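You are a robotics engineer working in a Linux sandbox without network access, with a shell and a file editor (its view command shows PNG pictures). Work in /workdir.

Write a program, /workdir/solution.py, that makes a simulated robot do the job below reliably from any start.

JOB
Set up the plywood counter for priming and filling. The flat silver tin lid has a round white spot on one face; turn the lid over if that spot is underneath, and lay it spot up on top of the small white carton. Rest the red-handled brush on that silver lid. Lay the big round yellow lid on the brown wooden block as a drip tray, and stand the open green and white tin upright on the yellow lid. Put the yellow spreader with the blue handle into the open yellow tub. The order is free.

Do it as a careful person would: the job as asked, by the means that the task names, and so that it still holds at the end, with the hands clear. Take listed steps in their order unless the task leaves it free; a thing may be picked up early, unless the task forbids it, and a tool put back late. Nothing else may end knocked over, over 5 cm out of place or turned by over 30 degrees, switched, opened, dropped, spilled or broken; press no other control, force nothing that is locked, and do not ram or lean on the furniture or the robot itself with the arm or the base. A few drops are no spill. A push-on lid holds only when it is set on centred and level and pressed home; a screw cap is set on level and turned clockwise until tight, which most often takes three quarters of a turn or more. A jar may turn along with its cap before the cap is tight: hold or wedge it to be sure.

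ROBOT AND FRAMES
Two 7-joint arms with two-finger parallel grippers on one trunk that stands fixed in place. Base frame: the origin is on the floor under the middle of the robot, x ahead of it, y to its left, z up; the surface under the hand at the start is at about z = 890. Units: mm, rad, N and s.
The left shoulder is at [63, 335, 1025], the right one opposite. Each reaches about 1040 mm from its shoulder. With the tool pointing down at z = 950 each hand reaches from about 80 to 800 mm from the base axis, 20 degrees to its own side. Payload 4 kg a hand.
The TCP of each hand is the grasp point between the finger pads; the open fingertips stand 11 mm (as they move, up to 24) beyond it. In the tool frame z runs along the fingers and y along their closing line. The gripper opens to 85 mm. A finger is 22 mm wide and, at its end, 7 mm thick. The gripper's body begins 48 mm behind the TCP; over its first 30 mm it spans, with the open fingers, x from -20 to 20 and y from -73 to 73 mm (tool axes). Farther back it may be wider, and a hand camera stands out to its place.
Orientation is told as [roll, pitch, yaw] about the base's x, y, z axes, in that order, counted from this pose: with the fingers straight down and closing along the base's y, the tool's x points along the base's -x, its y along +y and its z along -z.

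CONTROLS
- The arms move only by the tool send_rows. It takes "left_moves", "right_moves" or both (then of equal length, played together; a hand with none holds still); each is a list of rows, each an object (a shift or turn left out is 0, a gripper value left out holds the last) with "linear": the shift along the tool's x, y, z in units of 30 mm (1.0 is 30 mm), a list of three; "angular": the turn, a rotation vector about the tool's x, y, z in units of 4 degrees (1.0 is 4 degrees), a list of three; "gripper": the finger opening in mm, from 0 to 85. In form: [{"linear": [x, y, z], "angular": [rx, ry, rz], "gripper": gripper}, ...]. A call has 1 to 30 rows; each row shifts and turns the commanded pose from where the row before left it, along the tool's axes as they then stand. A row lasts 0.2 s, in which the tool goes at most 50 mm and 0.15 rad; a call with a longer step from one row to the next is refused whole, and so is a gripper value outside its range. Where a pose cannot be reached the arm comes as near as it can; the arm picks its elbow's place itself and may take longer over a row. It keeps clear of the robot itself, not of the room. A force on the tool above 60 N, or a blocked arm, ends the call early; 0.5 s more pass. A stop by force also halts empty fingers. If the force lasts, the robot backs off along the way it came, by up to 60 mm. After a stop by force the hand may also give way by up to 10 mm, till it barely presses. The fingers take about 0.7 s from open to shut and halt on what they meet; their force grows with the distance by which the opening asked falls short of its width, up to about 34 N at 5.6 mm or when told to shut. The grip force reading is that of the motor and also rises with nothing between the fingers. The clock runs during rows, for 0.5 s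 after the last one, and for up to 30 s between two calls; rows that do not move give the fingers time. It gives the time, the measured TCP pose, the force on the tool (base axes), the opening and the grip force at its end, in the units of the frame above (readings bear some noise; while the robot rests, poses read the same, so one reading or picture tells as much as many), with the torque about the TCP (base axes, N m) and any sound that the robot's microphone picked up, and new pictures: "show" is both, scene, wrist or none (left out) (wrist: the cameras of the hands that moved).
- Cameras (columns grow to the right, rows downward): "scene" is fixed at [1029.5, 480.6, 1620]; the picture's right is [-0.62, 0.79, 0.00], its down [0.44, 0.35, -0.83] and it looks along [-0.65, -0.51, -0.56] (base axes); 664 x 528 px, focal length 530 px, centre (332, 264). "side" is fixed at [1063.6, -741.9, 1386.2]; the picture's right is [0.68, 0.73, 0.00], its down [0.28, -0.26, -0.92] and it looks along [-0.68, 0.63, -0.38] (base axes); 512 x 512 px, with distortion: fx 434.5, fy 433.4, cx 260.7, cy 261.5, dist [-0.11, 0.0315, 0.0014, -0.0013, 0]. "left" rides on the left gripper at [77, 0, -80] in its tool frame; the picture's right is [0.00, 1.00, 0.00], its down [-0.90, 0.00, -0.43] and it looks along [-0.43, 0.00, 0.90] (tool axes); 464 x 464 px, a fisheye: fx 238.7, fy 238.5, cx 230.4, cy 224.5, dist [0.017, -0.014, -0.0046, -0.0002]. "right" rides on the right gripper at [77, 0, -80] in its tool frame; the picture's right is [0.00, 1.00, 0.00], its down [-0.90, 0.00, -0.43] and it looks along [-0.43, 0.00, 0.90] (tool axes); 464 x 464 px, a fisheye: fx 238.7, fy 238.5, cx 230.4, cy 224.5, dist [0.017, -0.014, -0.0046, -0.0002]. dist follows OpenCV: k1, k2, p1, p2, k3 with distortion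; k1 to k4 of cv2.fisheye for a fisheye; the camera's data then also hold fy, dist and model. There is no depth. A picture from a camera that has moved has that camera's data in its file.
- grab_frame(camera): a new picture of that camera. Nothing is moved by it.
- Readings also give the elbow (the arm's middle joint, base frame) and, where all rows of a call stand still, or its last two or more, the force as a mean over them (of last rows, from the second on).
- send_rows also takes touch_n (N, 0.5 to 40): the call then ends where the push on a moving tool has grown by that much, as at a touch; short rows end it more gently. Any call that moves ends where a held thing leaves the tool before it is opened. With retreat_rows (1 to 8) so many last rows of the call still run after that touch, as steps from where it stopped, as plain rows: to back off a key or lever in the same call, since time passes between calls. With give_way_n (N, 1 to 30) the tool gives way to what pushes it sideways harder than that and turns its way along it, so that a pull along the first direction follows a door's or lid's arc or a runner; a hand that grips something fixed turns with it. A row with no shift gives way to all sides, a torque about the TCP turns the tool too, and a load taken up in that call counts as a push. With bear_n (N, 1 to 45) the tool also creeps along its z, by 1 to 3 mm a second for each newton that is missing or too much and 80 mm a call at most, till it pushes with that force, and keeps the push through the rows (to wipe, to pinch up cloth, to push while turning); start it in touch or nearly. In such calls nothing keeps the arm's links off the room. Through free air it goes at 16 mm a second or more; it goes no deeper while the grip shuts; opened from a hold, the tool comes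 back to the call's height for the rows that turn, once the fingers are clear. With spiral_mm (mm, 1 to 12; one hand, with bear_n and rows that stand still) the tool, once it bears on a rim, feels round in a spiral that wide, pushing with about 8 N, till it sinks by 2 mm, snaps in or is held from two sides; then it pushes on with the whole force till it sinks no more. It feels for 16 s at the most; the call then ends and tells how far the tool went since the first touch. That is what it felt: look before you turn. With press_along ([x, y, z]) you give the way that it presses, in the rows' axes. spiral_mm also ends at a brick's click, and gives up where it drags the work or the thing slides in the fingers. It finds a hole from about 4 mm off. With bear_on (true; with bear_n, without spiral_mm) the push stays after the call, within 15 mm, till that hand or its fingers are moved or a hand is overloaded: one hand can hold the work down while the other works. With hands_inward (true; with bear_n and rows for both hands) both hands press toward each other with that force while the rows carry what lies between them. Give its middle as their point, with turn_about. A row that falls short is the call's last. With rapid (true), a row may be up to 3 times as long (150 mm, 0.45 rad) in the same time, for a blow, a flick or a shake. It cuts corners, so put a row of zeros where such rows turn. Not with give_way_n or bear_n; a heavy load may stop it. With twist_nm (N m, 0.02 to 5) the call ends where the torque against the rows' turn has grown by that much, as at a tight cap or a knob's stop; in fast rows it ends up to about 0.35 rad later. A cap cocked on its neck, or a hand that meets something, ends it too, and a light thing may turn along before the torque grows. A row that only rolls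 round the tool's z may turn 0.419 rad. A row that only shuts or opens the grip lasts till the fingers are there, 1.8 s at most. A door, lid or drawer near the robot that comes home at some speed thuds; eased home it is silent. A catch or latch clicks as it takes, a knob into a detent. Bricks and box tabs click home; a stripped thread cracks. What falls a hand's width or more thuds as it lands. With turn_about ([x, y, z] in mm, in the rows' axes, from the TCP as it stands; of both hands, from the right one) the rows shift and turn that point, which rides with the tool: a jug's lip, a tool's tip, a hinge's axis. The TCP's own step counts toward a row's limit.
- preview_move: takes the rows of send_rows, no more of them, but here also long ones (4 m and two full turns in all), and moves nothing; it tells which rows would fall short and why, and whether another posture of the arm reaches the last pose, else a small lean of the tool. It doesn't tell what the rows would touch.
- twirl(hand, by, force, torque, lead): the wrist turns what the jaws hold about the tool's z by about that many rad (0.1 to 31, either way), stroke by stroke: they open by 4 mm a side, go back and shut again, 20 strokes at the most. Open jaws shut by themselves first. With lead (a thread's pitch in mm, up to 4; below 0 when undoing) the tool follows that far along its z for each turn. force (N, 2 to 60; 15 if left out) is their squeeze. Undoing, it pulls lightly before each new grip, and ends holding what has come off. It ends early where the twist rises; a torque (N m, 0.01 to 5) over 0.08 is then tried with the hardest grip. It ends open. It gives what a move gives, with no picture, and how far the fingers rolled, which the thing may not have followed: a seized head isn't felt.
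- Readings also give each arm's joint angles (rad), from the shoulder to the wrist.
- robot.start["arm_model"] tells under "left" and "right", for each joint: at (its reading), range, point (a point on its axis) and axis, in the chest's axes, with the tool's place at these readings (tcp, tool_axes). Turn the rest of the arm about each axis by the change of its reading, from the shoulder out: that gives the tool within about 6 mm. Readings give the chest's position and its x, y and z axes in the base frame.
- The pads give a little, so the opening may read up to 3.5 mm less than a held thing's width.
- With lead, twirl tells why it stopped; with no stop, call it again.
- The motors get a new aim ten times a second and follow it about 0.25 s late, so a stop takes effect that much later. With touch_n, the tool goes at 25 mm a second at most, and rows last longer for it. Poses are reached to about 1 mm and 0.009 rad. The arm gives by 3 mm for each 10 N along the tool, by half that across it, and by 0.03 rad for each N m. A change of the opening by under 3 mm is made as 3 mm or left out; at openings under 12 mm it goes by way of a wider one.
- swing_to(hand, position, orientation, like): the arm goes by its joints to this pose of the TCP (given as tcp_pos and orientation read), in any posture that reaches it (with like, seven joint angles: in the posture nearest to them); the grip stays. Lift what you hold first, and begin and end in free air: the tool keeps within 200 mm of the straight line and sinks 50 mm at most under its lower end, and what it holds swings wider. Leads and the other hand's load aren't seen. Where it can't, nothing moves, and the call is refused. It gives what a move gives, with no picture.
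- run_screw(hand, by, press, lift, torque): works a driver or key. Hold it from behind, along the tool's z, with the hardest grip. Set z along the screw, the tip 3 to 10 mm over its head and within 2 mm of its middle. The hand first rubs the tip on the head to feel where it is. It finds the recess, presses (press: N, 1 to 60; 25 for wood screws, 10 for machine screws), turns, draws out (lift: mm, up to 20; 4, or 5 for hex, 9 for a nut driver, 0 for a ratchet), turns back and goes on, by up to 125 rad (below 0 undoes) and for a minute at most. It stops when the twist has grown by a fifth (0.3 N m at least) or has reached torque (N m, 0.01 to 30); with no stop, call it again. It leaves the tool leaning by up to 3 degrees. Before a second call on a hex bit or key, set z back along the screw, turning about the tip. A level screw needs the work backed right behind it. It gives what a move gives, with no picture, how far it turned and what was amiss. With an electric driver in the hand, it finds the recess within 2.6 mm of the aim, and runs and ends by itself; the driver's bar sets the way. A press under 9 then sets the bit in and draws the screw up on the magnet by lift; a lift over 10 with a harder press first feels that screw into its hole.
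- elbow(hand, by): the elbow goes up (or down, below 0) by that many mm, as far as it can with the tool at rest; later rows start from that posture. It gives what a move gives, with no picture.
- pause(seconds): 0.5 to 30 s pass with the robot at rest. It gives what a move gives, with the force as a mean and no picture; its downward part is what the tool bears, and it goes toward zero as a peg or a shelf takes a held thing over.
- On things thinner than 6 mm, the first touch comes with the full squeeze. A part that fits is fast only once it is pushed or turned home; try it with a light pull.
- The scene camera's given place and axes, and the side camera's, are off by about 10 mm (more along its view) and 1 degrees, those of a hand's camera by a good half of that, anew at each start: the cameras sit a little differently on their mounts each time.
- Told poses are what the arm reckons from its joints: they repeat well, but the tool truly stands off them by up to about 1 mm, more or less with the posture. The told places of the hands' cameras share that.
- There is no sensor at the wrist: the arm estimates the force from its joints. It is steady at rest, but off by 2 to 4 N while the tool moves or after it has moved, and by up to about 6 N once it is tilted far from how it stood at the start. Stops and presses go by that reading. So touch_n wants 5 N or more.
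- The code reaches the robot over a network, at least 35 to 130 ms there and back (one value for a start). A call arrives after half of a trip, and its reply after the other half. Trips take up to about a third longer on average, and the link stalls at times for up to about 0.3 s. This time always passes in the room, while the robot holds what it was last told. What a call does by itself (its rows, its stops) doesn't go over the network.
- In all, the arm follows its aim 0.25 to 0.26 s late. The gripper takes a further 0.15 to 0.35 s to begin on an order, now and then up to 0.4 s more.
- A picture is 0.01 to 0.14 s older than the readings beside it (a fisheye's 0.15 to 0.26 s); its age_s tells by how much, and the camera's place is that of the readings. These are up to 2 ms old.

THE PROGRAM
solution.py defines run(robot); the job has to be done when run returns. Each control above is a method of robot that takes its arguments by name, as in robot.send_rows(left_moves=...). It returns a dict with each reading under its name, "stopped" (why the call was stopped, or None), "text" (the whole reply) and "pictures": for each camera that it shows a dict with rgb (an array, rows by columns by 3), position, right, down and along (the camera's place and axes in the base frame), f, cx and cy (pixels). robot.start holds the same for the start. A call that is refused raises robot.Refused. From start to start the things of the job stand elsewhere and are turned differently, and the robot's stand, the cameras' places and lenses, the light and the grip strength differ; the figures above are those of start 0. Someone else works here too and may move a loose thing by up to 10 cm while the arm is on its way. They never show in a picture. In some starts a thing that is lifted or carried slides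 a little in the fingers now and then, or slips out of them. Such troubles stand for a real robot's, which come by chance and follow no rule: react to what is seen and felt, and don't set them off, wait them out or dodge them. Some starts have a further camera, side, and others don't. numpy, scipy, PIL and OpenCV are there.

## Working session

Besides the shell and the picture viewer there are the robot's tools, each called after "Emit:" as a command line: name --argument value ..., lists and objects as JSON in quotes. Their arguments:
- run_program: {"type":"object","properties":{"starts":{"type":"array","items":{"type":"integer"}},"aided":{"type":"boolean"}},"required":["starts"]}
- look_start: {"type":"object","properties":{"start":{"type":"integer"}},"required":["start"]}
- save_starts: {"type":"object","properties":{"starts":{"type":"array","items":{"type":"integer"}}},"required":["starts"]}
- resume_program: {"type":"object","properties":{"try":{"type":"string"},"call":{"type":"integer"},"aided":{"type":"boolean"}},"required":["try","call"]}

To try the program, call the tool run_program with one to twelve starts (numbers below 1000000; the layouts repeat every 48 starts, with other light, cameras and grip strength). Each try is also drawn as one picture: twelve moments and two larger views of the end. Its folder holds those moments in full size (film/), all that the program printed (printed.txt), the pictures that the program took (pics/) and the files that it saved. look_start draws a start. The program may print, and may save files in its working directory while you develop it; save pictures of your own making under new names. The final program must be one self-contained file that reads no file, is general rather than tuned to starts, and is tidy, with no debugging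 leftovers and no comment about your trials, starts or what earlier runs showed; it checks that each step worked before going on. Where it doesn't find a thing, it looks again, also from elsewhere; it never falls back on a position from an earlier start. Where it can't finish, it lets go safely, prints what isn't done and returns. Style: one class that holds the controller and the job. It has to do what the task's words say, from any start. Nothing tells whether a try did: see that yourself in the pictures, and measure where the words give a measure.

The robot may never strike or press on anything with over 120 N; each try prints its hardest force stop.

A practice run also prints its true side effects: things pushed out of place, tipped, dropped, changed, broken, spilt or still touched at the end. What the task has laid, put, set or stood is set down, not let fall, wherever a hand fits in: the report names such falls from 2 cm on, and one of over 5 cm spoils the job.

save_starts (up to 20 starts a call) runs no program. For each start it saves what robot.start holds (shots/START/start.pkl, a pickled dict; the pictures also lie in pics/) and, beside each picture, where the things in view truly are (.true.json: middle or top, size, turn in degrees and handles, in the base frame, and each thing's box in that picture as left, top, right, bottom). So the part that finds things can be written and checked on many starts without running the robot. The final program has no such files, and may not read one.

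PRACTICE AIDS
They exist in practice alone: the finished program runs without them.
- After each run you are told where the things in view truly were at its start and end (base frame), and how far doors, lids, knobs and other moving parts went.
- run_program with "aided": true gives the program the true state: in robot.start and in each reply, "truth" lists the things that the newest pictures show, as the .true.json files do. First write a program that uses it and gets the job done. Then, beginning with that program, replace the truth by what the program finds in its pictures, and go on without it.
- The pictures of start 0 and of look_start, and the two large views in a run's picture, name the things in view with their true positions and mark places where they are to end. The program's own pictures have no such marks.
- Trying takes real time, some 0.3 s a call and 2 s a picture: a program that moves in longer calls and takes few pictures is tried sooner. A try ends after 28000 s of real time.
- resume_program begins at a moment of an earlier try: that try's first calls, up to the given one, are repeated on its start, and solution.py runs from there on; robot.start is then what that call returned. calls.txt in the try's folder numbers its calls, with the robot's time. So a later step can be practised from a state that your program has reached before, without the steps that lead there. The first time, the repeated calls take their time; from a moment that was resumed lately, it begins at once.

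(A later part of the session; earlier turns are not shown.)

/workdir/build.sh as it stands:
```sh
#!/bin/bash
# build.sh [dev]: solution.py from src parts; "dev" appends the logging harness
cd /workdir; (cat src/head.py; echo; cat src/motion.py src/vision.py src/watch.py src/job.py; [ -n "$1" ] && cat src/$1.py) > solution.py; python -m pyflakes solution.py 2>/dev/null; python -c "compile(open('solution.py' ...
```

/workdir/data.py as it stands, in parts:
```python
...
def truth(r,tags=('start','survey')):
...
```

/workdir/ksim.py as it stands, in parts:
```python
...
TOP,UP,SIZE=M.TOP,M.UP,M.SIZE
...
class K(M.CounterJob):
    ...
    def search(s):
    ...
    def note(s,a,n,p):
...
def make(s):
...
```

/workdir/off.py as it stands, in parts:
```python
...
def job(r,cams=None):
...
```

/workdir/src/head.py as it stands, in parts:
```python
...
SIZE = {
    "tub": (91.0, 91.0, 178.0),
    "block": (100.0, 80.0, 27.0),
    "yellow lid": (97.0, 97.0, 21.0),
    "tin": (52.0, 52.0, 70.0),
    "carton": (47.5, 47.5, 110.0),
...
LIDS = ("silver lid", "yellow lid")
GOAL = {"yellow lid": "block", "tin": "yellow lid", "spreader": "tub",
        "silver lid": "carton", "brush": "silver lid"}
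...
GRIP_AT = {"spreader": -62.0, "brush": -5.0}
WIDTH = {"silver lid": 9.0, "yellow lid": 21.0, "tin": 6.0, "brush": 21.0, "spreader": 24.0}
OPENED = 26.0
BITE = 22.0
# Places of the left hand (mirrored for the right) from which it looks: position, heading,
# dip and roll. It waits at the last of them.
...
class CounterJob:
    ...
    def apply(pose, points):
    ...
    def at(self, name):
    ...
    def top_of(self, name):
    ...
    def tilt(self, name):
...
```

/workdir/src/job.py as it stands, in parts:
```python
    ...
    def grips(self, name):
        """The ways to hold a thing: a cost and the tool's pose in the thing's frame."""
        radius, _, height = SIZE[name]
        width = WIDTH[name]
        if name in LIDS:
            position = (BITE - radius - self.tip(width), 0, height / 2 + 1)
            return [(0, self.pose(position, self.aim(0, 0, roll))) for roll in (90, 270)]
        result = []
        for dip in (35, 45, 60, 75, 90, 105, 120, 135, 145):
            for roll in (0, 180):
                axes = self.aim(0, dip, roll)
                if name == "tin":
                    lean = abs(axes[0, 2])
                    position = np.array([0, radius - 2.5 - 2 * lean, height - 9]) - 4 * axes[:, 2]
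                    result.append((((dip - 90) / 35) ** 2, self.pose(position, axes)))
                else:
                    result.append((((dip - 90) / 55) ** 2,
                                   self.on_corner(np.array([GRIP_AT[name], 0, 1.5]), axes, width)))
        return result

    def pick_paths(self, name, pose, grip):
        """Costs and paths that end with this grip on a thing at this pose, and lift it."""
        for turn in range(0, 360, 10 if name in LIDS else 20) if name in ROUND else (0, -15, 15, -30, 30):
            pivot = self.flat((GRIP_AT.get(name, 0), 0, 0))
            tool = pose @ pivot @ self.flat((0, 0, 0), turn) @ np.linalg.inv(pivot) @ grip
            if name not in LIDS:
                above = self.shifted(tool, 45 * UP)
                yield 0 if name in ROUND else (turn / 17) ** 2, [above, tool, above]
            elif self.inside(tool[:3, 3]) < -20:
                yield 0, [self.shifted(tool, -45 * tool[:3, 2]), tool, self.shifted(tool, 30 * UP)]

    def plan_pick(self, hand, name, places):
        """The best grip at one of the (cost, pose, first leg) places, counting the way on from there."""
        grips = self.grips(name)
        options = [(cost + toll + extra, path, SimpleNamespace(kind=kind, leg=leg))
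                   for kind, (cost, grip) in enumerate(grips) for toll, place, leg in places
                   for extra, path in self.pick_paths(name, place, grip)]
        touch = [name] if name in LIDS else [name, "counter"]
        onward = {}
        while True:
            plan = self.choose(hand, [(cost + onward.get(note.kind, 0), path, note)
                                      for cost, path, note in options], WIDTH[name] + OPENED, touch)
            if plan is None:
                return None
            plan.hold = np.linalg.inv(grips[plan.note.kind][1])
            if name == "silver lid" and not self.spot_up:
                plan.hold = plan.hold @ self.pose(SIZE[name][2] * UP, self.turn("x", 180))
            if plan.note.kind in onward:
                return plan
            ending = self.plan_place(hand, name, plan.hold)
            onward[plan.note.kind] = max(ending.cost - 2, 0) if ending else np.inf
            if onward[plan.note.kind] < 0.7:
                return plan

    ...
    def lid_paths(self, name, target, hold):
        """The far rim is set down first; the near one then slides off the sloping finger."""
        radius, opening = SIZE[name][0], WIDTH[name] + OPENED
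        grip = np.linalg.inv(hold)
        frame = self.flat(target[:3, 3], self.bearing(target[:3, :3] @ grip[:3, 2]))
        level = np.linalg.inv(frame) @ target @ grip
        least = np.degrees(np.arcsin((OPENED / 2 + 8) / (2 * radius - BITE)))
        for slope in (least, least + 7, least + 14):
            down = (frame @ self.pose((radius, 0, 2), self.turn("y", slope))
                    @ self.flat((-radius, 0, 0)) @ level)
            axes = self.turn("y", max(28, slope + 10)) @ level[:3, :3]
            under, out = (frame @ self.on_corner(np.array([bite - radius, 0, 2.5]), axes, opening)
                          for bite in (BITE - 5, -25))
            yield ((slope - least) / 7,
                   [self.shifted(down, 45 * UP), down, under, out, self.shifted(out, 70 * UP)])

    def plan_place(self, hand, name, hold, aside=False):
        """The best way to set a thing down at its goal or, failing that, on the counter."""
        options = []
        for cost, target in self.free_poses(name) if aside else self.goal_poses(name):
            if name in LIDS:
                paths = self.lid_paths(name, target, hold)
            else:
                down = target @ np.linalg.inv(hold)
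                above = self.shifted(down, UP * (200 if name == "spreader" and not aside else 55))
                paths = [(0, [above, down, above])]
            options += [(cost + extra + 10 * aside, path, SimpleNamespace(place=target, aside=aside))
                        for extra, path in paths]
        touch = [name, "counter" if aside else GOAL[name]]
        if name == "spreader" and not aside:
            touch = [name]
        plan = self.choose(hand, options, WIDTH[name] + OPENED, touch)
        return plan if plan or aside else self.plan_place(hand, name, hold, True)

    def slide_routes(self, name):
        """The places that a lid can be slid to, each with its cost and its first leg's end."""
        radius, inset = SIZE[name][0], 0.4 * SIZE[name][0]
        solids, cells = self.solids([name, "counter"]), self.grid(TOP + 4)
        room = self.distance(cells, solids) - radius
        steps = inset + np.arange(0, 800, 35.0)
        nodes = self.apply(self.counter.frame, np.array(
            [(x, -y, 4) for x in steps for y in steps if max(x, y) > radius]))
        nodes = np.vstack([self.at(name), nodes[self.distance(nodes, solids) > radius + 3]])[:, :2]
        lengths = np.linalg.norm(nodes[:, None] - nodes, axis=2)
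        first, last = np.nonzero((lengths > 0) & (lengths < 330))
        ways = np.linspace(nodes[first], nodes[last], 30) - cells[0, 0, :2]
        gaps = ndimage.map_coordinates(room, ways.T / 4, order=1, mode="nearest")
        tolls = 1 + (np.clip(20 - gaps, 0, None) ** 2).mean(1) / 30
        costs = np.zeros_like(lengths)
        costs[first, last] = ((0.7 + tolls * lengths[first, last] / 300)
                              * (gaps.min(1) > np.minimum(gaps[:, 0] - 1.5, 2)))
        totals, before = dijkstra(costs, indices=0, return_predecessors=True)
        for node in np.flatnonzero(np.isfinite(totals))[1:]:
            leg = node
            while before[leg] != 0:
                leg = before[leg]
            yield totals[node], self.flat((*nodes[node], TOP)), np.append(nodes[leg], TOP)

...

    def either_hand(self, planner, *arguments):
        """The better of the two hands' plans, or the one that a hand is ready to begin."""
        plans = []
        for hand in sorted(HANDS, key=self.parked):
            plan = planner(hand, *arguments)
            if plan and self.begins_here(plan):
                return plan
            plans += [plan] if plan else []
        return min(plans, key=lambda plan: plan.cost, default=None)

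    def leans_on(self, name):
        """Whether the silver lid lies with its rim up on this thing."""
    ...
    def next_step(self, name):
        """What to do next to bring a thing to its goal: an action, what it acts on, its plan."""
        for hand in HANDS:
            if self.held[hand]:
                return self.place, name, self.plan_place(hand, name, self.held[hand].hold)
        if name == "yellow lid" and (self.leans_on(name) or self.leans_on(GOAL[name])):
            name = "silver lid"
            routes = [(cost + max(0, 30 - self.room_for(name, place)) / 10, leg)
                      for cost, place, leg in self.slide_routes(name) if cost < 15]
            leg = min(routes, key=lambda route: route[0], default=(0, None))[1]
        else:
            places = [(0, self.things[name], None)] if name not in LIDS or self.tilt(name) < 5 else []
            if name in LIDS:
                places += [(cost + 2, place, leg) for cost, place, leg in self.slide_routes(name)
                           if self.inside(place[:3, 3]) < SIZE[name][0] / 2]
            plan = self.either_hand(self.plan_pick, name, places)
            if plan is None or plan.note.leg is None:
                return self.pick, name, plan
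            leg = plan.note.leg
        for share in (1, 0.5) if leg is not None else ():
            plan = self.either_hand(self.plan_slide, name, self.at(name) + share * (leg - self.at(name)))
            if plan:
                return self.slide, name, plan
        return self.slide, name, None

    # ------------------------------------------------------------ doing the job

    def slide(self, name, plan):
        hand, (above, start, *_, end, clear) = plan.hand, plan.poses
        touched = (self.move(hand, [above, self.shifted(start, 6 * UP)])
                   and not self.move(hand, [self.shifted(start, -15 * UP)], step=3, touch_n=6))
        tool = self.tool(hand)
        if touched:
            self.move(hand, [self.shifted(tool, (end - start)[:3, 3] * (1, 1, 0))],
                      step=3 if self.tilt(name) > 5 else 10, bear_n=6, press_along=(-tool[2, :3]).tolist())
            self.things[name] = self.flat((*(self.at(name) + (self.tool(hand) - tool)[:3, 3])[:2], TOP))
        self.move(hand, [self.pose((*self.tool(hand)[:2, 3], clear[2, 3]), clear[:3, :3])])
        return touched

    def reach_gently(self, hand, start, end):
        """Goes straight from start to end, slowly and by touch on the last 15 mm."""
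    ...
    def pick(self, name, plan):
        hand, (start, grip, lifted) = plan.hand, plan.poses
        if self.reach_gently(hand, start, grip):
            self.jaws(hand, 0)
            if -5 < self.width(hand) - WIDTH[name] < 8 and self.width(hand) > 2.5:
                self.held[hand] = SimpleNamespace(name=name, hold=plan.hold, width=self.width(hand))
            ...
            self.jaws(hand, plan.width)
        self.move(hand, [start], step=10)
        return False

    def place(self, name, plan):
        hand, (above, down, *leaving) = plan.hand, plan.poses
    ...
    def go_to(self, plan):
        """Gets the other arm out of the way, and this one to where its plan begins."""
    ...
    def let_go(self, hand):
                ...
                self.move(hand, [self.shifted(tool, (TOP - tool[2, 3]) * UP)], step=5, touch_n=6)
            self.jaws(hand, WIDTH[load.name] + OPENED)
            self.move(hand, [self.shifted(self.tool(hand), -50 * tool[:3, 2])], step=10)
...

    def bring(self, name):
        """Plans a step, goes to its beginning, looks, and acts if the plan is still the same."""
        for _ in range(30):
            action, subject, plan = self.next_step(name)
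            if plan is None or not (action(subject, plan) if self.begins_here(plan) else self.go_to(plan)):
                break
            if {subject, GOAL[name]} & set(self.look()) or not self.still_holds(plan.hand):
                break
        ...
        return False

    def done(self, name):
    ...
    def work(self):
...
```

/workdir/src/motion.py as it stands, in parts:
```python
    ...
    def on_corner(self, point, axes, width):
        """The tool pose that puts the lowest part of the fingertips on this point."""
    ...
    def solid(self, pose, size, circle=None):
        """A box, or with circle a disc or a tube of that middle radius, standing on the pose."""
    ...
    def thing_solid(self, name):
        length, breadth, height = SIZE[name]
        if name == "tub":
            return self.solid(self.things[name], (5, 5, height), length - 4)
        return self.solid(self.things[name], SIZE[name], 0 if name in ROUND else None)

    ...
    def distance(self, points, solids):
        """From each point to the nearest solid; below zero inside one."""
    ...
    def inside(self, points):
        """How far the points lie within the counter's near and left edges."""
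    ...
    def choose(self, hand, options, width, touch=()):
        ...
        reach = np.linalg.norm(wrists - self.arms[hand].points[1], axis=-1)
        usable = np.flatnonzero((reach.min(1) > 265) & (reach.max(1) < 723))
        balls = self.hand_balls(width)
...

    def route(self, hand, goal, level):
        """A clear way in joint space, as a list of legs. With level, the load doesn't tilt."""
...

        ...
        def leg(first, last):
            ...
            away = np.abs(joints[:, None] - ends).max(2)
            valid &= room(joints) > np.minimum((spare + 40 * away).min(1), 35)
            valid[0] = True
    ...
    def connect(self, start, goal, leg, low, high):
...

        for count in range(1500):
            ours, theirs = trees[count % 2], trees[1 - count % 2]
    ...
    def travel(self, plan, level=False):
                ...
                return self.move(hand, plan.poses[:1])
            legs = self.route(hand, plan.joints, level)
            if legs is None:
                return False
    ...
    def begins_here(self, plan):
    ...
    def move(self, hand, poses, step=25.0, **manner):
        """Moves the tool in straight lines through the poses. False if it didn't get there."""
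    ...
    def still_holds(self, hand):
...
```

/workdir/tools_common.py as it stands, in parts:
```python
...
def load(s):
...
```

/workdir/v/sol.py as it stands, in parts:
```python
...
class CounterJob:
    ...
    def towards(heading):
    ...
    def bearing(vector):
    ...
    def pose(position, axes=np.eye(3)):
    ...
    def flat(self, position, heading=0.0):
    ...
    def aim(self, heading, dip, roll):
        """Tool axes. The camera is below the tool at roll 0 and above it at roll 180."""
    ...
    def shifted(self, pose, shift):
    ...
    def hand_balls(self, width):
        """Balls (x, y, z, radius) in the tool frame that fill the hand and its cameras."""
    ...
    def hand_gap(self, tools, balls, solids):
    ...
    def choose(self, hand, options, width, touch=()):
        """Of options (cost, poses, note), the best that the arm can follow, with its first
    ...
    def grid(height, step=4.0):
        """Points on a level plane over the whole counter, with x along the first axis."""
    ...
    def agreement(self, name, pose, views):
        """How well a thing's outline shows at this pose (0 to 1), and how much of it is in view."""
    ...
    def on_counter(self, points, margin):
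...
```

```bash
cd /workdir; cat > k2.py <<'E'
import sys; sys.argv=sys.argv[:1]+['h']+sys.argv[1:]
from ksim import *
k=make(0); k.search(); k.things={}; k.clutter=[]
for near in map(int,sys.argv[2:]):
  k.counter.frame=k.flat((near,417,TOP))
  for dip in (0,15):
   for hand in ('right','left'):
    for y in (-200,-75,50):
        out=''
        for hd in range(-80,81,10):
            opts=[]
            for skew in (0,-25,25):
                c=np.array([near+25,y,TOP+11.5]); p=c-75*k.towards(hd+skew)
                for roll in (90,270):
                    A=k.aim(hd,dip,roll); T=k.pose(p-23*A[:,2]+4*UP*(dip>0),A)
                    opts.append((abs(skew)/50,[k.shifted(T,-45*A[:,2]),T,k.shifted(T,30*UP)],skew))
            pl=k.choose(hand,opts,47)
            out+='  -  ' if pl is None else '%4.1f%s'%(pl.cost,' s'[pl.note!=0])
        print(near,'dip',dip,hand[0],'%4d'%y,out,flush=True)
E
export OMP_NUM_THREADS=1; python k2.py 189 289 > v/h0.txt & python k2.py 239 339 389 > v/h1.txt; wait; echo "                  $(for h in $(seq -80 10 80); do printf '%4d ' $h; done)"; cat v/h0.txt v/h1.txt | grep -v "dip 15"
```

```text
                   -80  -70  -60  -50  -40  -30  -20  -10    0   10   20   30   40   50   60   70   80 
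189 dip 0 r -200   -    -    -    -    -    -   3.6s 3.1  3.6  4.5s  -    -    -    -    -    -    -  
189 dip 0 r  -75   -    -    -    -    -    -    -    -   4.0s 3.2  3.8s  -    -    -    -    -    -  
189 dip 0 r   50   -    -    -    -    -    -    -    -    -    -    -    -    -    -    -    -    -  
189 dip 0 l -200   -    -    -    -    -    -    -    -    -    -    -    -    -    -    -    -    -  
189 dip 0 l  -75   -    -    -    -    -    -    -    -    -    -    -    -    -    -    -    -    -  
189 dip 0 l   50   -    -    -    -    -    -   3.1  3.8s  -    -    -    -    -    -    -    -    -  
289 dip 0 r -200   -    -   4.4s 4.2   -    -    -    -    -    -    -    -    -    -    -    -    -  
289 dip 0 r  -75   -    -    -    -    -    -    -    -    -   5.7s  -    -    -    -    -    -    -  
289 dip 0 r   50   -    -    -    -    -    -    -    -    -    -    -    -    -    -    -    -    -  
289 dip 0 l -200   -    -    -    -    -    -    -    -    -    -    -    -    -    -    -    -    -  
289 dip 0 l  -75   -    -    -    -    -    -    -    -    -    -    -    -    -    -    -    -    -  
289 dip 0 l   50   -    -    -    -    -    -    -    -    -    -    -    -    -    -    -    -    -  
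239 dip 0 r -200   -    -    -    -    -    -   4.8s 3.3   -    -    -    -    -    -    -    -    -  
239 dip 0 r  -75   -    -    -    -    -    -    -    -   4.8s 3.7   -    -    -    -    -    -    -  
239 dip 0 r   50   -    -    -    -    -    -    -    -    -    -    -    -    -    -    -    -    -  
239 dip 0 l -200   -    -    -    -    -    -    -    -    -    -    -    -    -    -    -    -    -  
239 dip 0 l  -75   -    -    -    -    -    -    -    -    -    -    -    -    -    -    -    -    -  
239 dip 0 l   50   -    -    -    -    -    -    -   4.4   -    -    -    -    -    -    -    -    -  
339 dip 0 r -200   -   5.0s 3.2s 3.0s 3.6   -    -    -    -    -    -    -    -    -    -    -    -  
339 dip 0 r  -75   -    -    -    -    -    -    -    -    -    -    -    -    -    -    -    -    -  
339 dip 0 r   50   -    -    -    -    -    -    -    -    -    -    -    -    -    -    -    -    -  
339 dip 0 l -200   -    -    -    -    -    -    -    -    -    -    -    -    -    -    -    -    -  
339 dip 0 l  -75   -    -    -    -    -    -    -    -    -    -    -    -    -    -    -    -    -  
339 dip 0 l   50   -    -    -    -    -    -    -    -    -    -    -    -    -    -    -    -    -  
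389 dip 0 r -200   -   4.3s 2.7s 2.4s 2.1  4.6s  -    -    -    -    -    -    -    -    -    -    -  
389 dip 0 r  -75   -    -    -    -   4.4s 3.5  4.1s  -    -    -    -    -    -    -    -    -    -  
389 dip 0 r   50   -    -    -    -    -    -   4.6   -    -    -    -    -    -    -    -    -    -  
389 dip 0 l -200   -    -    -    -   5.0s 5.8s  -   4.0s 4.1   -    -    -    -    -    -    -    -  
389 dip 0 l  -75   -    -    -    -    -    -    -    -    -    -   5.2s  -    -    -    -    -    -  
389 dip 0 l   50   -    -    -    -    -    -    -    -    -    -   4.2s 3.7   -    -    -    -    -  
```

```bash
cd /workdir; cat > k2.py <<'E'
import sys; sys.argv=sys.argv[:1]+['h']+sys.argv[1:]
from ksim import *
k=make(0); k.search(); k.things={}; k.clutter=[]
for near in map(int,sys.argv[2:]):
  k.counter.frame=k.flat((near,417,TOP))
  for dip in (20,30,45):
   for hand in ('right',):
    for y in (-150,-75,0):
        out=''
        for hd in range(-60,61,10):
            opts=[]; W=62
            c=np.array([near+39,y,TOP]); f=k.towards(hd)
            for roll in (90,270):
                A=k.aim(hd,dip,roll); up=k.aim(hd,dip,180)[:,0]; off=A[:,2]*(22-23)+up*(W/2-3)
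                P=[k.pose(c+97*f+194*(-f*np.cos(a)+UP*np.sin(a))+off,A) for a in np.radians([0,dip/2,dip])]
                opts.append((0,[k.shifted(P[0],-40*A[:,2]),*P,k.shifted(P[-1],30*UP)],0))
            pl=k.choose(hand,opts,W)
            out+='  -  ' if pl is None else '%4.1f '%(pl.cost)
        print(near,'dip',dip,hand[0],'%4d'%y,out,flush=True)
E
export OMP_NUM_THREADS=1; python k2.py 189 239 > v/h0.txt & python k2.py 289 339 389 > v/h1.txt; wait; echo "                  $(for h in $(seq -60 10 60); do printf '%4d ' $h; done)"; cat v/h0.txt v/h1.txt
```

```text
                   -60  -50  -40  -30  -20  -10    0   10   20   30   40   50   60 
189 dip 20 r -150   -    -    -    -    -    -   4.1   -    -    -    -    -    -  
189 dip 20 r  -75   -    -    -    -    -    -    -    -    -    -    -    -    -  
189 dip 20 r    0   -    -    -    -    -    -    -    -    -    -    -    -    -  
189 dip 30 r -150   -   6.4   -    -    -    -    -    -    -    -    -    -    -  
189 dip 30 r  -75   -    -    -    -    -    -    -    -    -    -    -    -    -  
189 dip 30 r    0   -    -    -    -    -    -    -    -    -    -    -    -    -  
189 dip 45 r -150   -   4.5   -    -    -    -    -    -    -    -    -    -    -  
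189 dip 45 r  -75   -   5.4  4.1   -    -    -    -    -    -    -    -    -    -  
189 dip 45 r    0   -    -   4.7  3.9   -    -    -    -    -    -    -    -    -  
239 dip 20 r -150   -   5.2   -    -    -    -    -    -    -    -    -    -    -  
239 dip 20 r  -75   -    -    -    -    -    -    -    -    -    -    -    -    -  
239 dip 20 r    0   -    -    -    -    -    -    -    -    -    -    -    -    -  
239 dip 30 r -150   -   5.4   -    -    -    -    -    -    -    -    -    -    -  
239 dip 30 r  -75   -    -   4.4   -    -    -    -    -    -    -    -    -    -  
239 dip 30 r    0   -    -    -    -    -    -    -    -    -    -    -    -    -  
239 dip 45 r -150   -   3.6   -    -    -    -    -    -    -    -    -    -    -  
239 dip 45 r  -75   -   4.1  2.7   -    -    -    -    -    -    -    -    -    -  
239 dip 45 r    0   -    -   3.9  2.9   -    -    -    -    -    -    -    -    -  
289 dip 20 r -150   -   4.4  3.7   -    -    -    -    -    -    -    -    -    -  
289 dip 20 r  -75   -    -   4.2  4.0   -    -    -    -    -    -    -    -    -  
289 dip 20 r    0   -    -    -    -    -    -    -    -    -    -    -    -    -  
289 dip 30 r -150   -   4.5  3.4   -    -    -    -    -    -    -    -    -    -  
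289 dip 30 r  -75   -    -   3.6  3.4   -    -    -    -    -    -    -    -    -  
289 dip 30 r    0   -    -    -   3.1  3.8   -    -    -    -    -    -    -    -  
289 dip 45 r -150   -   2.9  1.3   -    -    -    -    -    -    -    -    -    -  
289 dip 45 r  -75   -   3.7  2.1  1.7   -    -    -    -    -    -    -    -    -  
289 dip 45 r    0   -   4.5  2.9  2.2  1.8   -    -    -    -    -    -    -    -  
339 dip 20 r -150   -   3.8  2.7   -    -    -    -    -    -    -    -    -    -  
339 dip 20 r  -75   -    -   3.7  2.5   -    -    -    -    -    -    -    -    -  
339 dip 20 r    0   -    -    -   3.4  3.0   -    -    -    -    -    -    -    -  
339 dip 30 r -150   -   3.8  2.5  2.8   -    -    -    -    -    -    -    -    -  
339 dip 30 r  -75   -   4.1  2.7  2.3   -    -    -    -    -    -    -    -    -  
339 dip 30 r    0   -    -    -   2.6  2.4   -    -    -    -    -    -    -    -  
339 dip 45 r -150   -   2.4  0.9  1.6  2.9   -    -    -    -    -    -    -    -  
339 dip 45 r  -75   -   3.3  1.6  0.7  1.6  3.3  3.8   -    -    -    -    -    -  
339 dip 45 r    0   -   3.6  2.2  1.6  1.2  1.9  3.5  3.6   -    -    -    -    -  
389 dip 20 r -150   -   3.0  2.1  2.1   -    -    -    -    -    -    -    -    -  
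389 dip 20 r  -75   -   4.6  2.5  1.8  2.3   -    -    -    -    -    -    -    -  
389 dip 20 r    0   -    -    -   2.8  1.6   -    -    -    -    -    -    -    -  
389 dip 30 r -150   -   3.1  1.8  1.3  3.4   -    -    -    -    -    -    -    -  
389 dip 30 r  -75   -   3.3  2.2  1.4  1.6   -    -    -    -    -    -    -    -  
389 dip 30 r    0   -   4.8   -   1.9  1.3  2.0   -    -    -    -    -    -    -  
389 dip 45 r -150   -   2.0  1.0  1.4  2.4   -    -    -    -    -    -    -    -  
389 dip 45 r  -75   -   2.7  1.2  0.8  1.1  2.0  3.0   -    -    -    -    -    -  
389 dip 45 r    0   -   3.1  1.6  1.1  0.8  0.9  1.7  2.6   -    -    -    -    -  
```

```bash
cd /workdir; python - <<'E'
s=open('src/job.py').read()
a=s.index("    def pick_paths(self"); b=s.index("    def plan_pick(self")
s=s[:a]+'''    def pick_paths(self, name, pose, grip):
        """Costs and paths that come down to this grip on a thing at this pose, and lift it."""
        pivot = self.flat((GRIP_AT.get(name, 0), 0, 0))
        for turn in range(0, 360, 20) if name == "tin" else (0, -15, 15, -30, 30):
            tool = pose @ pivot @ self.flat((0, 0, 0), turn) @ np.linalg.inv(pivot) @ grip
            above = self.shifted(tool, 45 * UP)
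            yield 0 if name == "tin" else (turn / 17) ** 2, [above, tool, above]

    def scoop_paths(self, name, pose, grip):
        """The same for a lid's overhanging rim. A tool that dips raises the rim on its lower
        finger until the lid lies along the pads."""
        radius, _, height = SIZE[name]
        for heading in range(0, 360, 10):
            if self.inside(pose[:3, 3] - (radius - BITE) * self.towards(heading)) > -8:
                continue
            far = self.flat(pose[:3, 3] + radius * self.towards(heading), heading)
            for dip in (0, 20, 32, 45):
                tool = self.pose((0, 0, 0), self.turn("y", dip)) @ self.flat((radius, 0, 0)) @ grip
                under = self.turn("y", dip) @ UP * (GAPE / 2 - 4) * (dip > 0)
                arc = [far @ self.shifted(tool, (1 - share) * under
                                          + self.turn("y", share * dip) @ (-2 * radius, 0, 0))
                       for share in (0, 0.33, 0.67, 1)]
                yield dip / 40, [self.shifted(arc[0], -40 * arc[0][:3, 2]), *arc,
                                 self.shifted(arc[-1], 30 * UP)]

'''+s[b:]
s=s.replace('''        grips = self.grips(name)
        options = [(cost + toll + extra, path, SimpleNamespace(kind=kind, leg=leg))
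                   for kind, (cost, grip) in enumerate(grips) for toll, place, leg in places
                   for extra, path in self.pick_paths(name, place, grip)]
        touch = [name] if name in LIDS else [name, "counter"]
''','''        grips, paths = self.grips(name), self.scoop_paths if name in LIDS else self.pick_paths
        options = [(cost + toll + extra, path, SimpleNamespace(kind=kind, place=index))
                   for kind, (cost, grip) in enumerate(grips)
                   for index, (toll, place) in places.items() for extra, path in paths(name, place, grip)]
        touch = [name] if name in LIDS else [name, "counter"]
''')
s=s.replace("for cost, path, note in options], WIDTH[name] + OPENED, touch)","for cost, path, note in options], WIDTH[name] + GAPE, touch)")
s=s.replace("at one of the (cost, pose, first leg) places","at one of the numbered places (cost, pose)")
s=s.replace("radius, opening = SIZE[name][0], WIDTH[name] + OPENED","radius, opening = SIZE[name][0], WIDTH[name] + RELEASE")
s=s.replace("(OPENED / 2 + 8)","(RELEASE / 2 + 8)").replace("self.choose(hand, options, WIDTH[name] + OPENED, touch)","self.choose(hand, options, WIDTH[name] + (RELEASE if name in LIDS else 16), touch)").replace("WIDTH[load.name] + OPENED","WIDTH[load.name] + RELEASE")
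a=s.index("    def slide_routes(self"); b=s.index("    def either_hand(self")
s=s[:a]+'''    def slide_map(self, name):
        """Places for a lid, the present one first, and the costs of the free legs between them."""
        radius, inset = SIZE[name][0], 0.4 * SIZE[name][0]
        solids, cells = self.solids([name, "counter"]), self.grid(TOP + 4)
        room = self.distance(cells, solids) - radius
        steps = inset + np.arange(0, 800, 35.0)
        nodes = self.apply(self.counter.frame, np.array(
            [(x, -y, 0) for x in steps for y in steps if max(x, y) > radius]))
        nodes = np.vstack([self.at(name), nodes[self.distance(nodes + 4 * UP, solids) > radius + 3]])
        lengths = np.linalg.norm(nodes[:, None] - nodes, axis=2)
        first, last = np.nonzero((lengths > 0) & (lengths < 330))
        ways = (np.linspace(nodes[first], nodes[last], 30) - cells[0, 0])[..., :2]
        gaps = ndimage.map_coordinates(room, ways.T / 4, order=1, mode="nearest")
        tolls = 1 + (np.clip(20 - gaps, 0, None) ** 2).mean(1) / 30
        costs = np.zeros_like(lengths)
        costs[first, last] = ((0.7 + tolls * lengths[first, last] / 300)
                              * (gaps.min(1) > np.minimum(gaps[:, 0] - 1.5, 2)))
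        return nodes, costs

    def plan_slide(self, hand, name, legs):
        """The best way to press on a lid with shut fingers and slide it along one of the legs."""
        options = []
        for cost, end in legs:
            points = np.linspace(self.top_of(name), end + SIZE[name][2] * UP, 4) + 5 * UP
            for dip in (90, 70, 55, 40):
                for heading in range(0, 360, 15):
                    tip = self.on_corner(np.zeros(3), self.aim(heading, dip, 180), 0)
                    path = [points[0] + 45 * UP, *points, points[-1] + 45 * UP]
                    options.append((cost + ((90 - dip) / 35) ** 2,
                                    [self.shifted(tip, point) for point in path], None))
        return self.choose(hand, options, 0, [name])

    def slide_towards(self, name, nodes, costs, targets):
        """A plan for the next leg to the nearest target: the best leg, else any that gains."""
        rest = dijkstra(costs.T, indices=targets, min_only=True)
        ends = np.flatnonzero((costs[0] > 0) & (rest < rest[0] - 0.05))
        ends = ends[np.argsort((costs[0] + rest)[ends])]
        short = ends[np.linalg.norm(nodes[ends] - nodes[0], axis=1) < 100]
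        for group in (ends[:1], [*ends[1:40:4], *short[:10]]):
            legs = [(costs[0, end] + rest[end] - rest[0], nodes[end]) for end in group]
            plan = self.either_hand(self.plan_slide, name, legs)
            if plan:
                return plan
        return None

'''+s[b:]
a=s.index('        if name == "yellow lid" and (self.leans_on'); b=s.index("    # ------------------------------------------------------------ doing the job")
s=s[:a]+'''        if name not in LIDS:
            return self.pick, name, self.either_hand(self.plan_pick, name, {0: (0, self.things[name])})
        if name == "yellow lid" and (self.leans_on(name) or self.leans_on(GOAL[name])):
            name = "silver lid"
            nodes, costs = self.slide_map(name)
            room = self.distance(nodes + 4 * UP, self.solids([name, "counter"])) - SIZE[name][0]
            return self.slide, name, self.slide_towards(name, nodes, costs, np.flatnonzero(room > 15))
        nodes, costs = self.slide_map(name)
        totals = dijkstra(costs, indices=0)
        at_edge = np.flatnonzero(np.isfinite(totals) & (self.inside(nodes) < 0.65 * SIZE[name][0]))
        places = {node: (totals[node] + 2 * (node > 0), self.flat(nodes[node])) for node in at_edge
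                  if node or self.tilt(name) < 5}
        plan = self.either_hand(self.plan_pick, name, places)
        if plan is None or plan.note.place == 0:
            return self.pick, name, plan
        return self.slide, name, self.slide_towards(name, nodes, costs, [plan.note.place])

'''+s[b:]
s=s.replace('''        hand, (start, grip, lifted) = plan.hand, plan.poses
        if self.reach_gently(hand, start, grip):
''','''        hand, (start, grip, *arc, lifted) = plan.hand, plan.poses
        if self.reach_gently(hand, start, grip) and self.move(hand, [grip, *arc], step=6):
''')
s=s.replace('''        self.move(hand, [start], step=10)
        return False

    def place''','''            self.move(hand, [*arc[::-1], grip], step=6)
        self.move(hand, [start], step=10)
        return False

    def place''')
s=s.replace('''        for _ in range(30):
            action, subject, plan = self.next_step(name)
            if plan is None or not (action(subject, plan) if self.begins_here(plan) else self.go_to(plan)):
                break
''','''        picks = 0
        for _ in range(30):
            action, subject, plan = self.next_step(name)
            if plan is None or (action == self.pick and picks > 1):
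                break
            if not self.begins_here(plan):
                went_well = self.go_to(plan)
            else:
                went_well, picks = action(subject, plan), picks + (action == self.pick)
            if not went_well:
                break
''')
s=s.replace("radius, _, height = SIZE[name]\n        for heading in range(0, 360, 10):","radius = SIZE[name][0]\n        for heading in range(0, 360, 10):")
open('src/job.py','w').write(s)

s=open('src/head.py').read()
s=s.replace("OPENED = 26.0\nBITE = 22.0\n","""# How much wider than that the jaws are to take a thing and to leave a lid, and how deep
# they bite a lid.
GAPE = 36.0
RELEASE = 26.0
BITE = 22.0
""")
open('src/head.py','w').write(s)

s=open('src/motion.py').read()
s=s.replace('''        if name == "tub":
            return self.solid(self.things[name], (5, 5, height), length - 4)
''','''        if name in ("tub", "tin"):
            wall = 5 if name == "tub" else 3
            return self.solid(self.things[name], (wall, wall, height), length + 1 - wall)
''')
s=s.replace("def route(self, hand, goal, level):","def route(self, hand, goal, level, margin):").replace("(spare + 40 * away).min(1), 35)","(spare + 40 * away).min(1), margin)")
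s=s.replace("legs = self.route(hand, plan.joints, level)\n","legs = self.route(hand, plan.joints, level, 35) or self.route(hand, plan.joints, level, 14)\n")
s=s.replace("for count in range(1500):","for count in range(1000):")
open('src/motion.py','w').write(s)
E
cat > both.sh <<'E'
export OMP_NUM_THREADS=1 OPENBLAS_NUM_THREADS=1
python $1 h0 > v/h0.txt 2>&1 & python $1 h1 > v/h1.txt 2>&1; wait; cat v/h0.txt v/h1.txt | cut -c1-${2:-400}
E
export OMP_NUM_THREADS=1; sed -i "s/^VERB=.*/VERB=os.environ.get('V')/" ksim.py; (python ksim.py 0 8 13 > v/h0.txt 2>&1 & python ksim.py 12 14 27 > v/h1.txt 2>&1; wait; cat v/h0.txt v/h1.txt | cut -c1-500)
```

```text
 0 | sye-l0.0/90 Gye-r2.2/0 Pye-r1.0/14 Gti-l0.0/89 Pti-l0.7/90 Gsp-r3.2/90 Psp-r2.8/55 ssi-r1.6/90 ssi-r1.5/70 Gsi-l1.1/0 Psi-l0.7/13 Gbr-r0.5/60 Pbr-r1.6/60 | n134 l26 53s
Not done: the silver lid is not in its place at the carton.
Not done: the brush is not in its place at the silver lid.
 8 | sye-r0.0/90 Gye-r2.1/45 Pye-r1.1/14 Gti-l1.4/60 Pti-l0.5/60 Gsp-r0.5/74 Psp-r1.8/60 NOPLAN-slide-si | NOPLAN-slide-si | NOPLAN-slide-si | NOPLAN-slide-si | NOPLAN-slide-si | n74 l14 45s
Not done: the spreader is not in its place at the tub.
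13 | sye-r0.0/90 Gye-r1.2/45 Pye-r1.8/14 Gti-l3.1/44 Pti-l0.0/45 NOPLAN-pick-sp | ssi-r2.9/55 ssi-r1.8/70 ssi-r2.3/70 Gsi-l1.4/32 Psi-l0.2/13 Gbr-r0.3/60 Pbr-r1.0/60 NOPLAN-pick-sp | NOPLAN-pick-sp | NOPLAN-pick-sp | NOPLAN-pick-sp | n108 l23 48s
12 | sye-r0.0/90 Gye-r1.5/45 Pye-r1.0/14 Gti-l3.1/44 Pti-l0.0/45 Gsp-r3.4/60 Psp-r0.6/65 ssi-l0.9/90 Gsi-l1.4/32 Psi-l1.0/13 Gbr-r0.3/59 Pbr-r1.0/60 | n99 l24 28s
14 | sye-r0.0/90 Gye-l1.7/45 Pye-l1.7/14 Gti-l1.4/59 Pti-l1.8/60 Gsp-r1.1/90 Psp-r2.9/55 ssi-l0.9/90 Gsi-l1.1/32 Psi-l0.8/13 Gbr-r0.3/59 Pbr-r1.0/60 | n103 l24 39s
27 | ssi-r3.3/55 sye-r0.0/90 Gye-l3.5/32 Pye-l2.7/14 Gti-l3.1/44 Pti-l0.2/45 Gsp-r3.8/74 Psp-r1.8/60 ssi-r1.1/70 ssi-r1.1/70 Gsi-r1.7/32 Psi-r0.0/13 Gbr-r0.1/74 Pbr-r1.3/74 | n143 l27 63s
```

```bash
cd /workdir; sed -i 's|yield dip / 40,|yield dip / 25,|' src/job.py; cat > k3.py <<'E'
from ksim import *
import inspect
def why(k,hand,options,width,touch):
    keys=np.array([o[1] for o in options]); paths=keys
    reach=np.linalg.norm(paths[...,:3,3]-309*paths[...,:3,2]-k.arms[hand].points[1],axis=-1).max(1)
    balls=k.hand_balls(width); body=balls[:,3]>10
    gaps=np.minimum(k.hand_gap(paths,balls[body],k.solids()),k.hand_gap(paths,balls[~body],k.solids(touch))).min(1)
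    o=np.argsort(np.maximum(reach-723,0)+np.maximum(3-gaps,0)*2)[:4]
    print(hand,len(options),'ok',((reach<723)&(gaps>3)).sum(),[(int(reach[i]),int(gaps[i]),'hd%d'%k.bearing(keys[i,1,:3,2]),'dip%d'%np.degrees(np.arcsin(-keys[i,1,2,2])),keys[i,-1,:2,3].astype(int).tolist()) for i in o])
k=make(8); k.search(); k.things['yellow lid']=k.flat(k.top_of('block')); k.things['tin']=k.flat(k.top_of('yellow lid')); del k.things['spreader']
c=k.choose
def ch(hand,options,width,touch=()):
    r=c(hand,options,width,touch)
    if r is None and options: why(k,hand,options,width,touch)
    return r
k.choose=ch; print(k.next_step('silver lid')[2])
k=make(13); k.search(); k.things['yellow lid']=k.flat(k.top_of('block')); k.things['tin']=k.flat(k.top_of('yellow lid')); c=k.choose; k.choose=ch;print(k.next_step('spreader')[2])
E
python k3.py
```

```text
left 96 ok 0 [(701, -3, 'hd-59', 'dip40', [832, 281]), (712, -5, 'hd-45', 'dip55', [835, 275]), (746, 2, 'hd-59', 'dip55', [836, 275]), (650, -9, 'hd-45', 'dip40', [830, 279])]
right 96 ok 0 [(754, -39, 'hd45', 'dip40', [830, 264]), (775, -30, 'hd59', 'dip40', [832, 262]), (814, -15, 'hd75', 'dip40', [835, 261]), (755, -46, 'hd29', 'dip40', [828, 266])]
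left 1920 ok 0 [(715, 2, 'hd-45', 'dip55', [869, 204]), (716, 2, 'hd-45', 'dip55', [870, 239]), (715, 2, 'hd-45', 'dip55', [869, 204]), (716, 2, 'hd-45', 'dip55', [869, 169])]
right 1920 ok 0 [(729, -19, 'hd45', 'dip40', [865, 159]), (759, -13, 'hd45', 'dip40', [900, 159]), (745, -22, 'hd45', 'dip40', [865, 194]), (745, -22, 'hd45', 'dip40', [865, 194])]
None
left 90 ok 0 [(700, -12, 'hd-22', 'dip35', [732, -298]), (700, -19, 'hd-22', 'dip35', [732, -298]), (741, -15, 'hd-21', 'dip45', [736, -300]), (741, -20, 'hd-21', 'dip45', [736, -300])]
right 90 ok 0 [(725, 13, 'hd-6', 'dip90', [744, -303]), (725, 6, 'hd-21', 'dip90', [744, -303]), (725, 5, 'hd8', 'dip90', [744, -303]), (725, 2, 'hd37', 'dip90', [744, -303])]
None
```

```bash
cd /workdir; python - <<'E'
s=open('src/job.py').read()
a=s.index("    def plan_slide(self"); b=s.index("    def slide_towards(self")
s=s[:a]+'''    def plan_slide(self, hand, name, legs):
        """The best way to press on a thing with shut fingers and slide it along one of the legs."""
        tips = [(((90 - dip) / 35) ** 2, self.on_corner(5 * UP, self.aim(heading, dip, 180), 0))
                for dip in (90, 75, 62, 50, 40) for heading in range(0, 360, 15)]
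        options = []
        for cost, end in legs:
            way = (end - self.at(name)) * (1, 1, 0)
            for lead in (0, 30) if name in LIDS and self.inside(end) > 60 else (0,):
                points = (np.linspace(self.top_of(name), end + SIZE[name][2] * UP, 4)
                          + lead * way / np.linalg.norm(way))
                path = [points[0] + 45 * UP, *points, points[-1] + 45 * UP]
                options += [(cost + lead / 30 + extra, [self.shifted(tip, point) for point in path], None)
                            for extra, tip in tips]
        return self.choose(hand, options, 0, [name])

'''+s[b:]
s=s.replace("for dip in (35, 45, 60, 75, 90, 105, 120, 135, 145):","for dip in (35, 45, 58, 70, 80, 90, 100, 110, 122, 135, 145):")
s=s.replace("for group in (ends[:1], [*ends[1:40:4], *short[:10]]):","for group in (ends[:1], [*ends[1:30:5], *short[:6]]):")
a=s.index('        if name not in LIDS:\n            return self.pick'); b=s.index("        nodes, costs = self.slide_map(name)\n        totals")
s=s[:a]+'''        if name not in LIDS:
            plan = self.either_hand(self.plan_pick, name, {0: (0, self.things[name])})
            if plan or name == "tin":
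                return self.pick, name, plan
            return self.slide, name, self.slide_free(name, 650)
        if name == "yellow lid" and (self.leans_on(name) or self.leans_on(GOAL[name])):
            return self.slide, "silver lid", self.slide_free("silver lid", 950)
'''+s[b:]
s=s.replace('''    def either_hand(self''','''    def slide_free(self, name, reach):
        """A plan for the next leg to some free place within this distance of the robot."""
        nodes, costs = self.slide_map(name)
        free = ((self.distance(nodes + 4 * UP, self.solids([name, "counter"])) > SIZE[name][0] + 15)
                & (np.hypot(*nodes[:, :2].T) < reach) & self.on_counter(nodes, SIZE[name][0]))
        return self.slide_towards(name, nodes, costs, np.flatnonzero(free)) if free.any() else None

    def either_hand(self''')
s=s.replace('''            self.things[name] = self.flat((*(self.at(name) + (self.tool(hand) - tool)[:3, 3])[:2], TOP))
''','''            middle = self.at(name) + (self.tool(hand) - tool)[:3, 3]
            self.things[name] = self.flat((*middle[:2], TOP), self.heading(name))
''')
open('src/job.py','w').write(s)
s=open('src/motion.py').read()
s=s.replace("reach.max(1) < 723","reach.max(1) < 728")
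open('src/motion.py','w').write(s)
E
cat > src/dev.py <<'E'


# ------------------------------------------------------------------ dev harness (not in the final file)
import pickle,time
NAMES={'primer tin lid':'silver lid','downlight box':'carton','filler tub lid':'yellow lid','oak worktop offcut':'block','primer tin':'tin','plastic spreader':'spreader','yellow filler tub':'tub','paint brush':'brush'}
class Tap:
    def __init__(s,robot): s.r=robot; s.start=robot.start; s.Refused=robot.Refused; s.n=0; s.truth={}; s.log=open('log.txt','w')
    def __getattr__(s,name):
        def call(**a):
            try: o=getattr(s.r,name)(**a)
            except s.Refused as e: s.n+=1; print('REFUSED',name,str(e)[:150]); print(s.n,'REFUSED',name,e,file=s.log); raise
            s.n+=1
            for t in o.get('truth') or []:
                if t['name'] in NAMES: s.truth[NAMES[t['name']]]=t
            if name=='grab_frame': s.pic=s.n
            elif name!='pause':
                h=a.get('hand') or [k[:-6] for k in a if k.endswith('_moves')][0]
                print(s.n,'%.0f'%o['t'],h[0],name[:5],[k for k in a if k.endswith('_n')],o[h+'_tcp_pos'],'F',o[h+'_contact_force'],'w',o[h+'_width'],'q',np.round(o[h+'_joint angles'],2).tolist(),'dq %.2f'%np.abs(np.array(a['like'])-o[h+'_joint angles']).max() if 'like' in a else '',(o['stopped'] or '')[:120],o.get('sound') or '',file=s.log,flush=True)
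                if o['stopped'] and 'touch_n' not in a: print('STOP',s.n,o['stopped'][:100])
            return o
        return call
class Dev(CounterJob):
    def __init__(s,r): super().__init__(r); s.rec=[]; s.shots=[]
    def say(s,*a): print(s.robot.n,*a,file=s.robot.log,flush=True)
    def make_view(s,c,p):
        s.shots.append((c,{**p,'rgb':cv2.imencode('.png',p['rgb'])[1]},{k:v for k,v in s.now.items() if k not in('pictures','truth','text')})); return super().make_view(c,p)
    def state(s): return pickle.dumps({k:getattr(s,k) for k in ('held','rest','things','clutter','counter','mounts','white','spot_up','missing')})
    def watched(s,kind,f,*a):
        s.shots=[]; s.robot.truth={}; before=s.state(); old=dict(s.things); r=f(*a); T=s.robot.truth; out=[]; bad=[]
        s.rec.append(dict(kind=kind,n=s.robot.n,before=before,after=s.state(),shots=s.shots,truth=T))
        for n,p in s.things.items():
            c=s.apply(p,np.array([[0,0,16.5 if n=='yellow lid' else SIZE[n][2]/2]]))[0]
            e=np.linalg.norm(c-T[n]['centre']) if n in T else -1
            if n in old and np.linalg.norm((p-old[n])[:3,3])>25 and not any(l and l.name==n for l in s.held.values()): bad.append('%s moved %d'%(n,np.linalg.norm((p-old[n])[:3,3])))
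            out.append('%s(%d,%d,%d)%.2f/%d e%.0f'%(n[:3],*p[:3,3],*s.agreement(n,p,s.views),e))
            if e>8 and not (n=='spreader' and s.done(n)): bad.append('%s err %.0f'%(n,e))
        s.say(kind,' '.join(out),'spot',s.spot_up,'gone',r,'truth',[(n[:3],t['centre'],t['tilt']) for n,t in T.items() if n in GOAL])
        if bad or r: print('[%d'%s.robot.n,kind,*bad,'gone %s]'%r if r else ']',end=' ')
        return r
    def look(s): return s.watched('look',super().look)
    def survey(s,shift): print('|',end=' '); return s.watched('survey',super().survey,shift)
    def act(s,a,f,n,p):
        d=np.degrees(np.arcsin(-p.poses[1][2,2])); s.say('ACT',a,n,p.hand,p.cost,d); k=s.robot.n; r=f(n,p)
        print('%s%s-%s%d@%d%s%s'%(a,n[:2],p.hand[0],round(d),k,'ASIDE' if a=='P' and p.note.aside else '','' if r else '!FAIL'),end=' '); return r
    def slide(s,n,p): return s.act('s',super().slide,n,p)
    def pick(s,n,p): return s.act('G',super().pick,n,p)
    def place(s,n,p): return s.act('P',super().place,n,p)
    def go_to(s,p):
        r=super().go_to(p)
        if not r: print('NOROUTE@%d'%s.robot.n if s.still_holds(p.hand) else 'LOST@%d'%s.robot.n,end=' ')
        return r
    def next_step(s,n):
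        r=super().next_step(n)
        if r[2] is None: print('NOPLAN-%s-%s@%d'%(r[0].__name__,r[1][:2],s.robot.n),end=' ')
        return r
def run(robot):
    j=Dev(Tap(robot)); t=time.process_time()
    try: j.work()
    finally: pickle.dump((robot.start['arm_model'],j.rec),open('rec.pkl','wb')); print('cpu %.0f'%(time.process_time()-t))
E
./build.sh dev; (OMP_NUM_THREADS=1 python ksim.py 8 13 > v/h0.txt 2>&1 &)
```

```text
1466 solution.py
```

Emit:
run_program --starts '[0,3]' --aided true

```text
start 0: the program ran to its end; ended at 461 s after 342 calls; force stops 0; side effects: none; picture: runs/013_start0/film.png
truly, at the start (base frame, mm): primer tin lid middle [360.0, 173.0, 894.0], turned -12.0 degrees; downlight box middle [390.0, 318.0, 945.0], turned -12.0 degrees; filler tub lid middle [310.0, -100.0, 906.0], turned -90.0 degrees; oak worktop offcut middle [579.0, -48.0, 903.0], turned 100.0 degrees; primer tin middle [628.0, 254.0, 925.0], turned -137.0 degrees; plastic spreader middle [673.0, -356.0, 898.0], turned 177.0 degrees; yellow filler tub middle [457.0, -387.0, 979.0], turned -75.0 degrees; paint brush middle [282.0, -430.0, 896.0], turned 101.0 degrees
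truly, at the end (base frame, mm): primer tin lid middle [388.0, 314.0, 1004.0], turned -158.0 degrees; downlight box middle [390.0, 318.0, 945.0], turned -12.0 degrees; filler tub lid middle [582.0, -44.0, 933.0], turned -109.0 degrees; oak worktop offcut middle [579.0, -48.0, 903.0], turned 100.0 degrees; primer tin middle [582.0, -43.0, 973.0], turned -58.0 degrees; yellow filler tub middle [457.0, -387.0, 979.0], turned -75.0 degrees; paint brush middle [393.0, 304.0, 1015.0], turned 105.0 degrees
truly, parts that move: peninsula top drawer slides from 0 (shut) to 410 (open) mm: 0 at the start, 0 to 0 on the way, 0 at the end
| sye-l90@35 Gye-r0@65 Pye-r14@89 [109 look silver lid err 19 ] Gti-l90@109 [132 look silver lid err 8 ] Pti-l90@132 Gsp-r90@152 Psp-r60@174 ssi-r90@191 ssi-r62@207 Gsi-l0@235 Psi-l13@259 Gbr-r58@280 Pbr-r51@303 | cpu 91

start 3: the program ran to its end; ended at 2912 s after 2323 calls; force stops 0; side effects: none; picture: runs/013_start3/film.png
truly, at the start (base frame, mm): primer tin lid middle [623.0, 229.0, 894.0], turned 77.0 degrees; downlight box middle [496.0, 234.0, 945.0], turned 82.0 degrees; filler tub lid middle [410.0, -50.0, 906.0], turned -90.0 degrees; oak worktop offcut middle [742.0, 121.0, 903.0], turned 131.0 degrees; primer tin middle [812.0, 356.0, 925.0], turned 87.0 degrees; plastic spreader middle [676.0, -122.0, 898.0], turned 115.0 degrees; yellow filler tub middle [697.0, -366.0, 979.0], turned -75.0 degrees; paint brush middle [517.0, -287.0, 896.0], turned 87.0 degrees
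truly, at the end (base frame, mm): primer tin lid middle [496.0, 222.0, 1004.0], turned 126.0 degrees; downlight box middle [496.0, 234.0, 945.0], turned 82.0 degrees; filler tub lid middle [823.0, 84.0, 933.0], turned -26.0 degrees; oak worktop offcut middle [809.0, 75.0, 903.0], turned 131.0 degrees; primer tin middle [826.0, 82.0, 973.0], turned 65.0 degrees; yellow filler tub middle [707.0, -413.0, 979.0], turned -93.0 degrees; paint brush middle [489.0, 214.0, 1015.0], turned 45.0 degrees
truly, parts that move: peninsula top drawer slides from 0 (shut) to 410 (open) mm: 0 at the start, 0 to 0 on the way, 0 at the end; peninsula middle drawer slides from 0 (shut) to 410 (open) mm: 0 at the start, 0 to 0 on the way, 0 at the end
| sye-r90@35 Gye-r45@59 STOP 70 stopped (right hand): the held thing left the tool; the commanded pose is now the measured one
LOST@70 | | | Gsp-r90@171 [187 look tub moved 45 ] Psp-r58@195 [215 look block moved 81 ] ssi-l90@215 | sye-r90@627 STOP 653 stopped in row 1 (right hand): the held thing left the tool; the commanded pose is now the measured 
Gye-r45@649!FAIL | [692 survey yellow lid moved 105 ] | sye-r90@1122 STOP 1153 stopped in row 4 (right hand): the held thing left the tool; the commanded pose is now the measured 
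Gye-r45@1148!FAIL | REFUSED swing_to it found no way there; nothing moved
| Gye-l45@1611!FAIL | [1650 survey yellow lid moved 33 ] | sye-r90@2052 Gye-r45@2074 Pye-r14@2108 Gti-l58@2129 Pti-l62@2148 Gsi-l32@2172 Psi-l13@2196 STOP 2220 stopped in row 5 (right hand): the held thing left the tool; the commanded pose is now the measured 
Gbr-r69@2215!FAIL | Gbr-r70@2259 Pbr-r69@2284 | cpu 585
```

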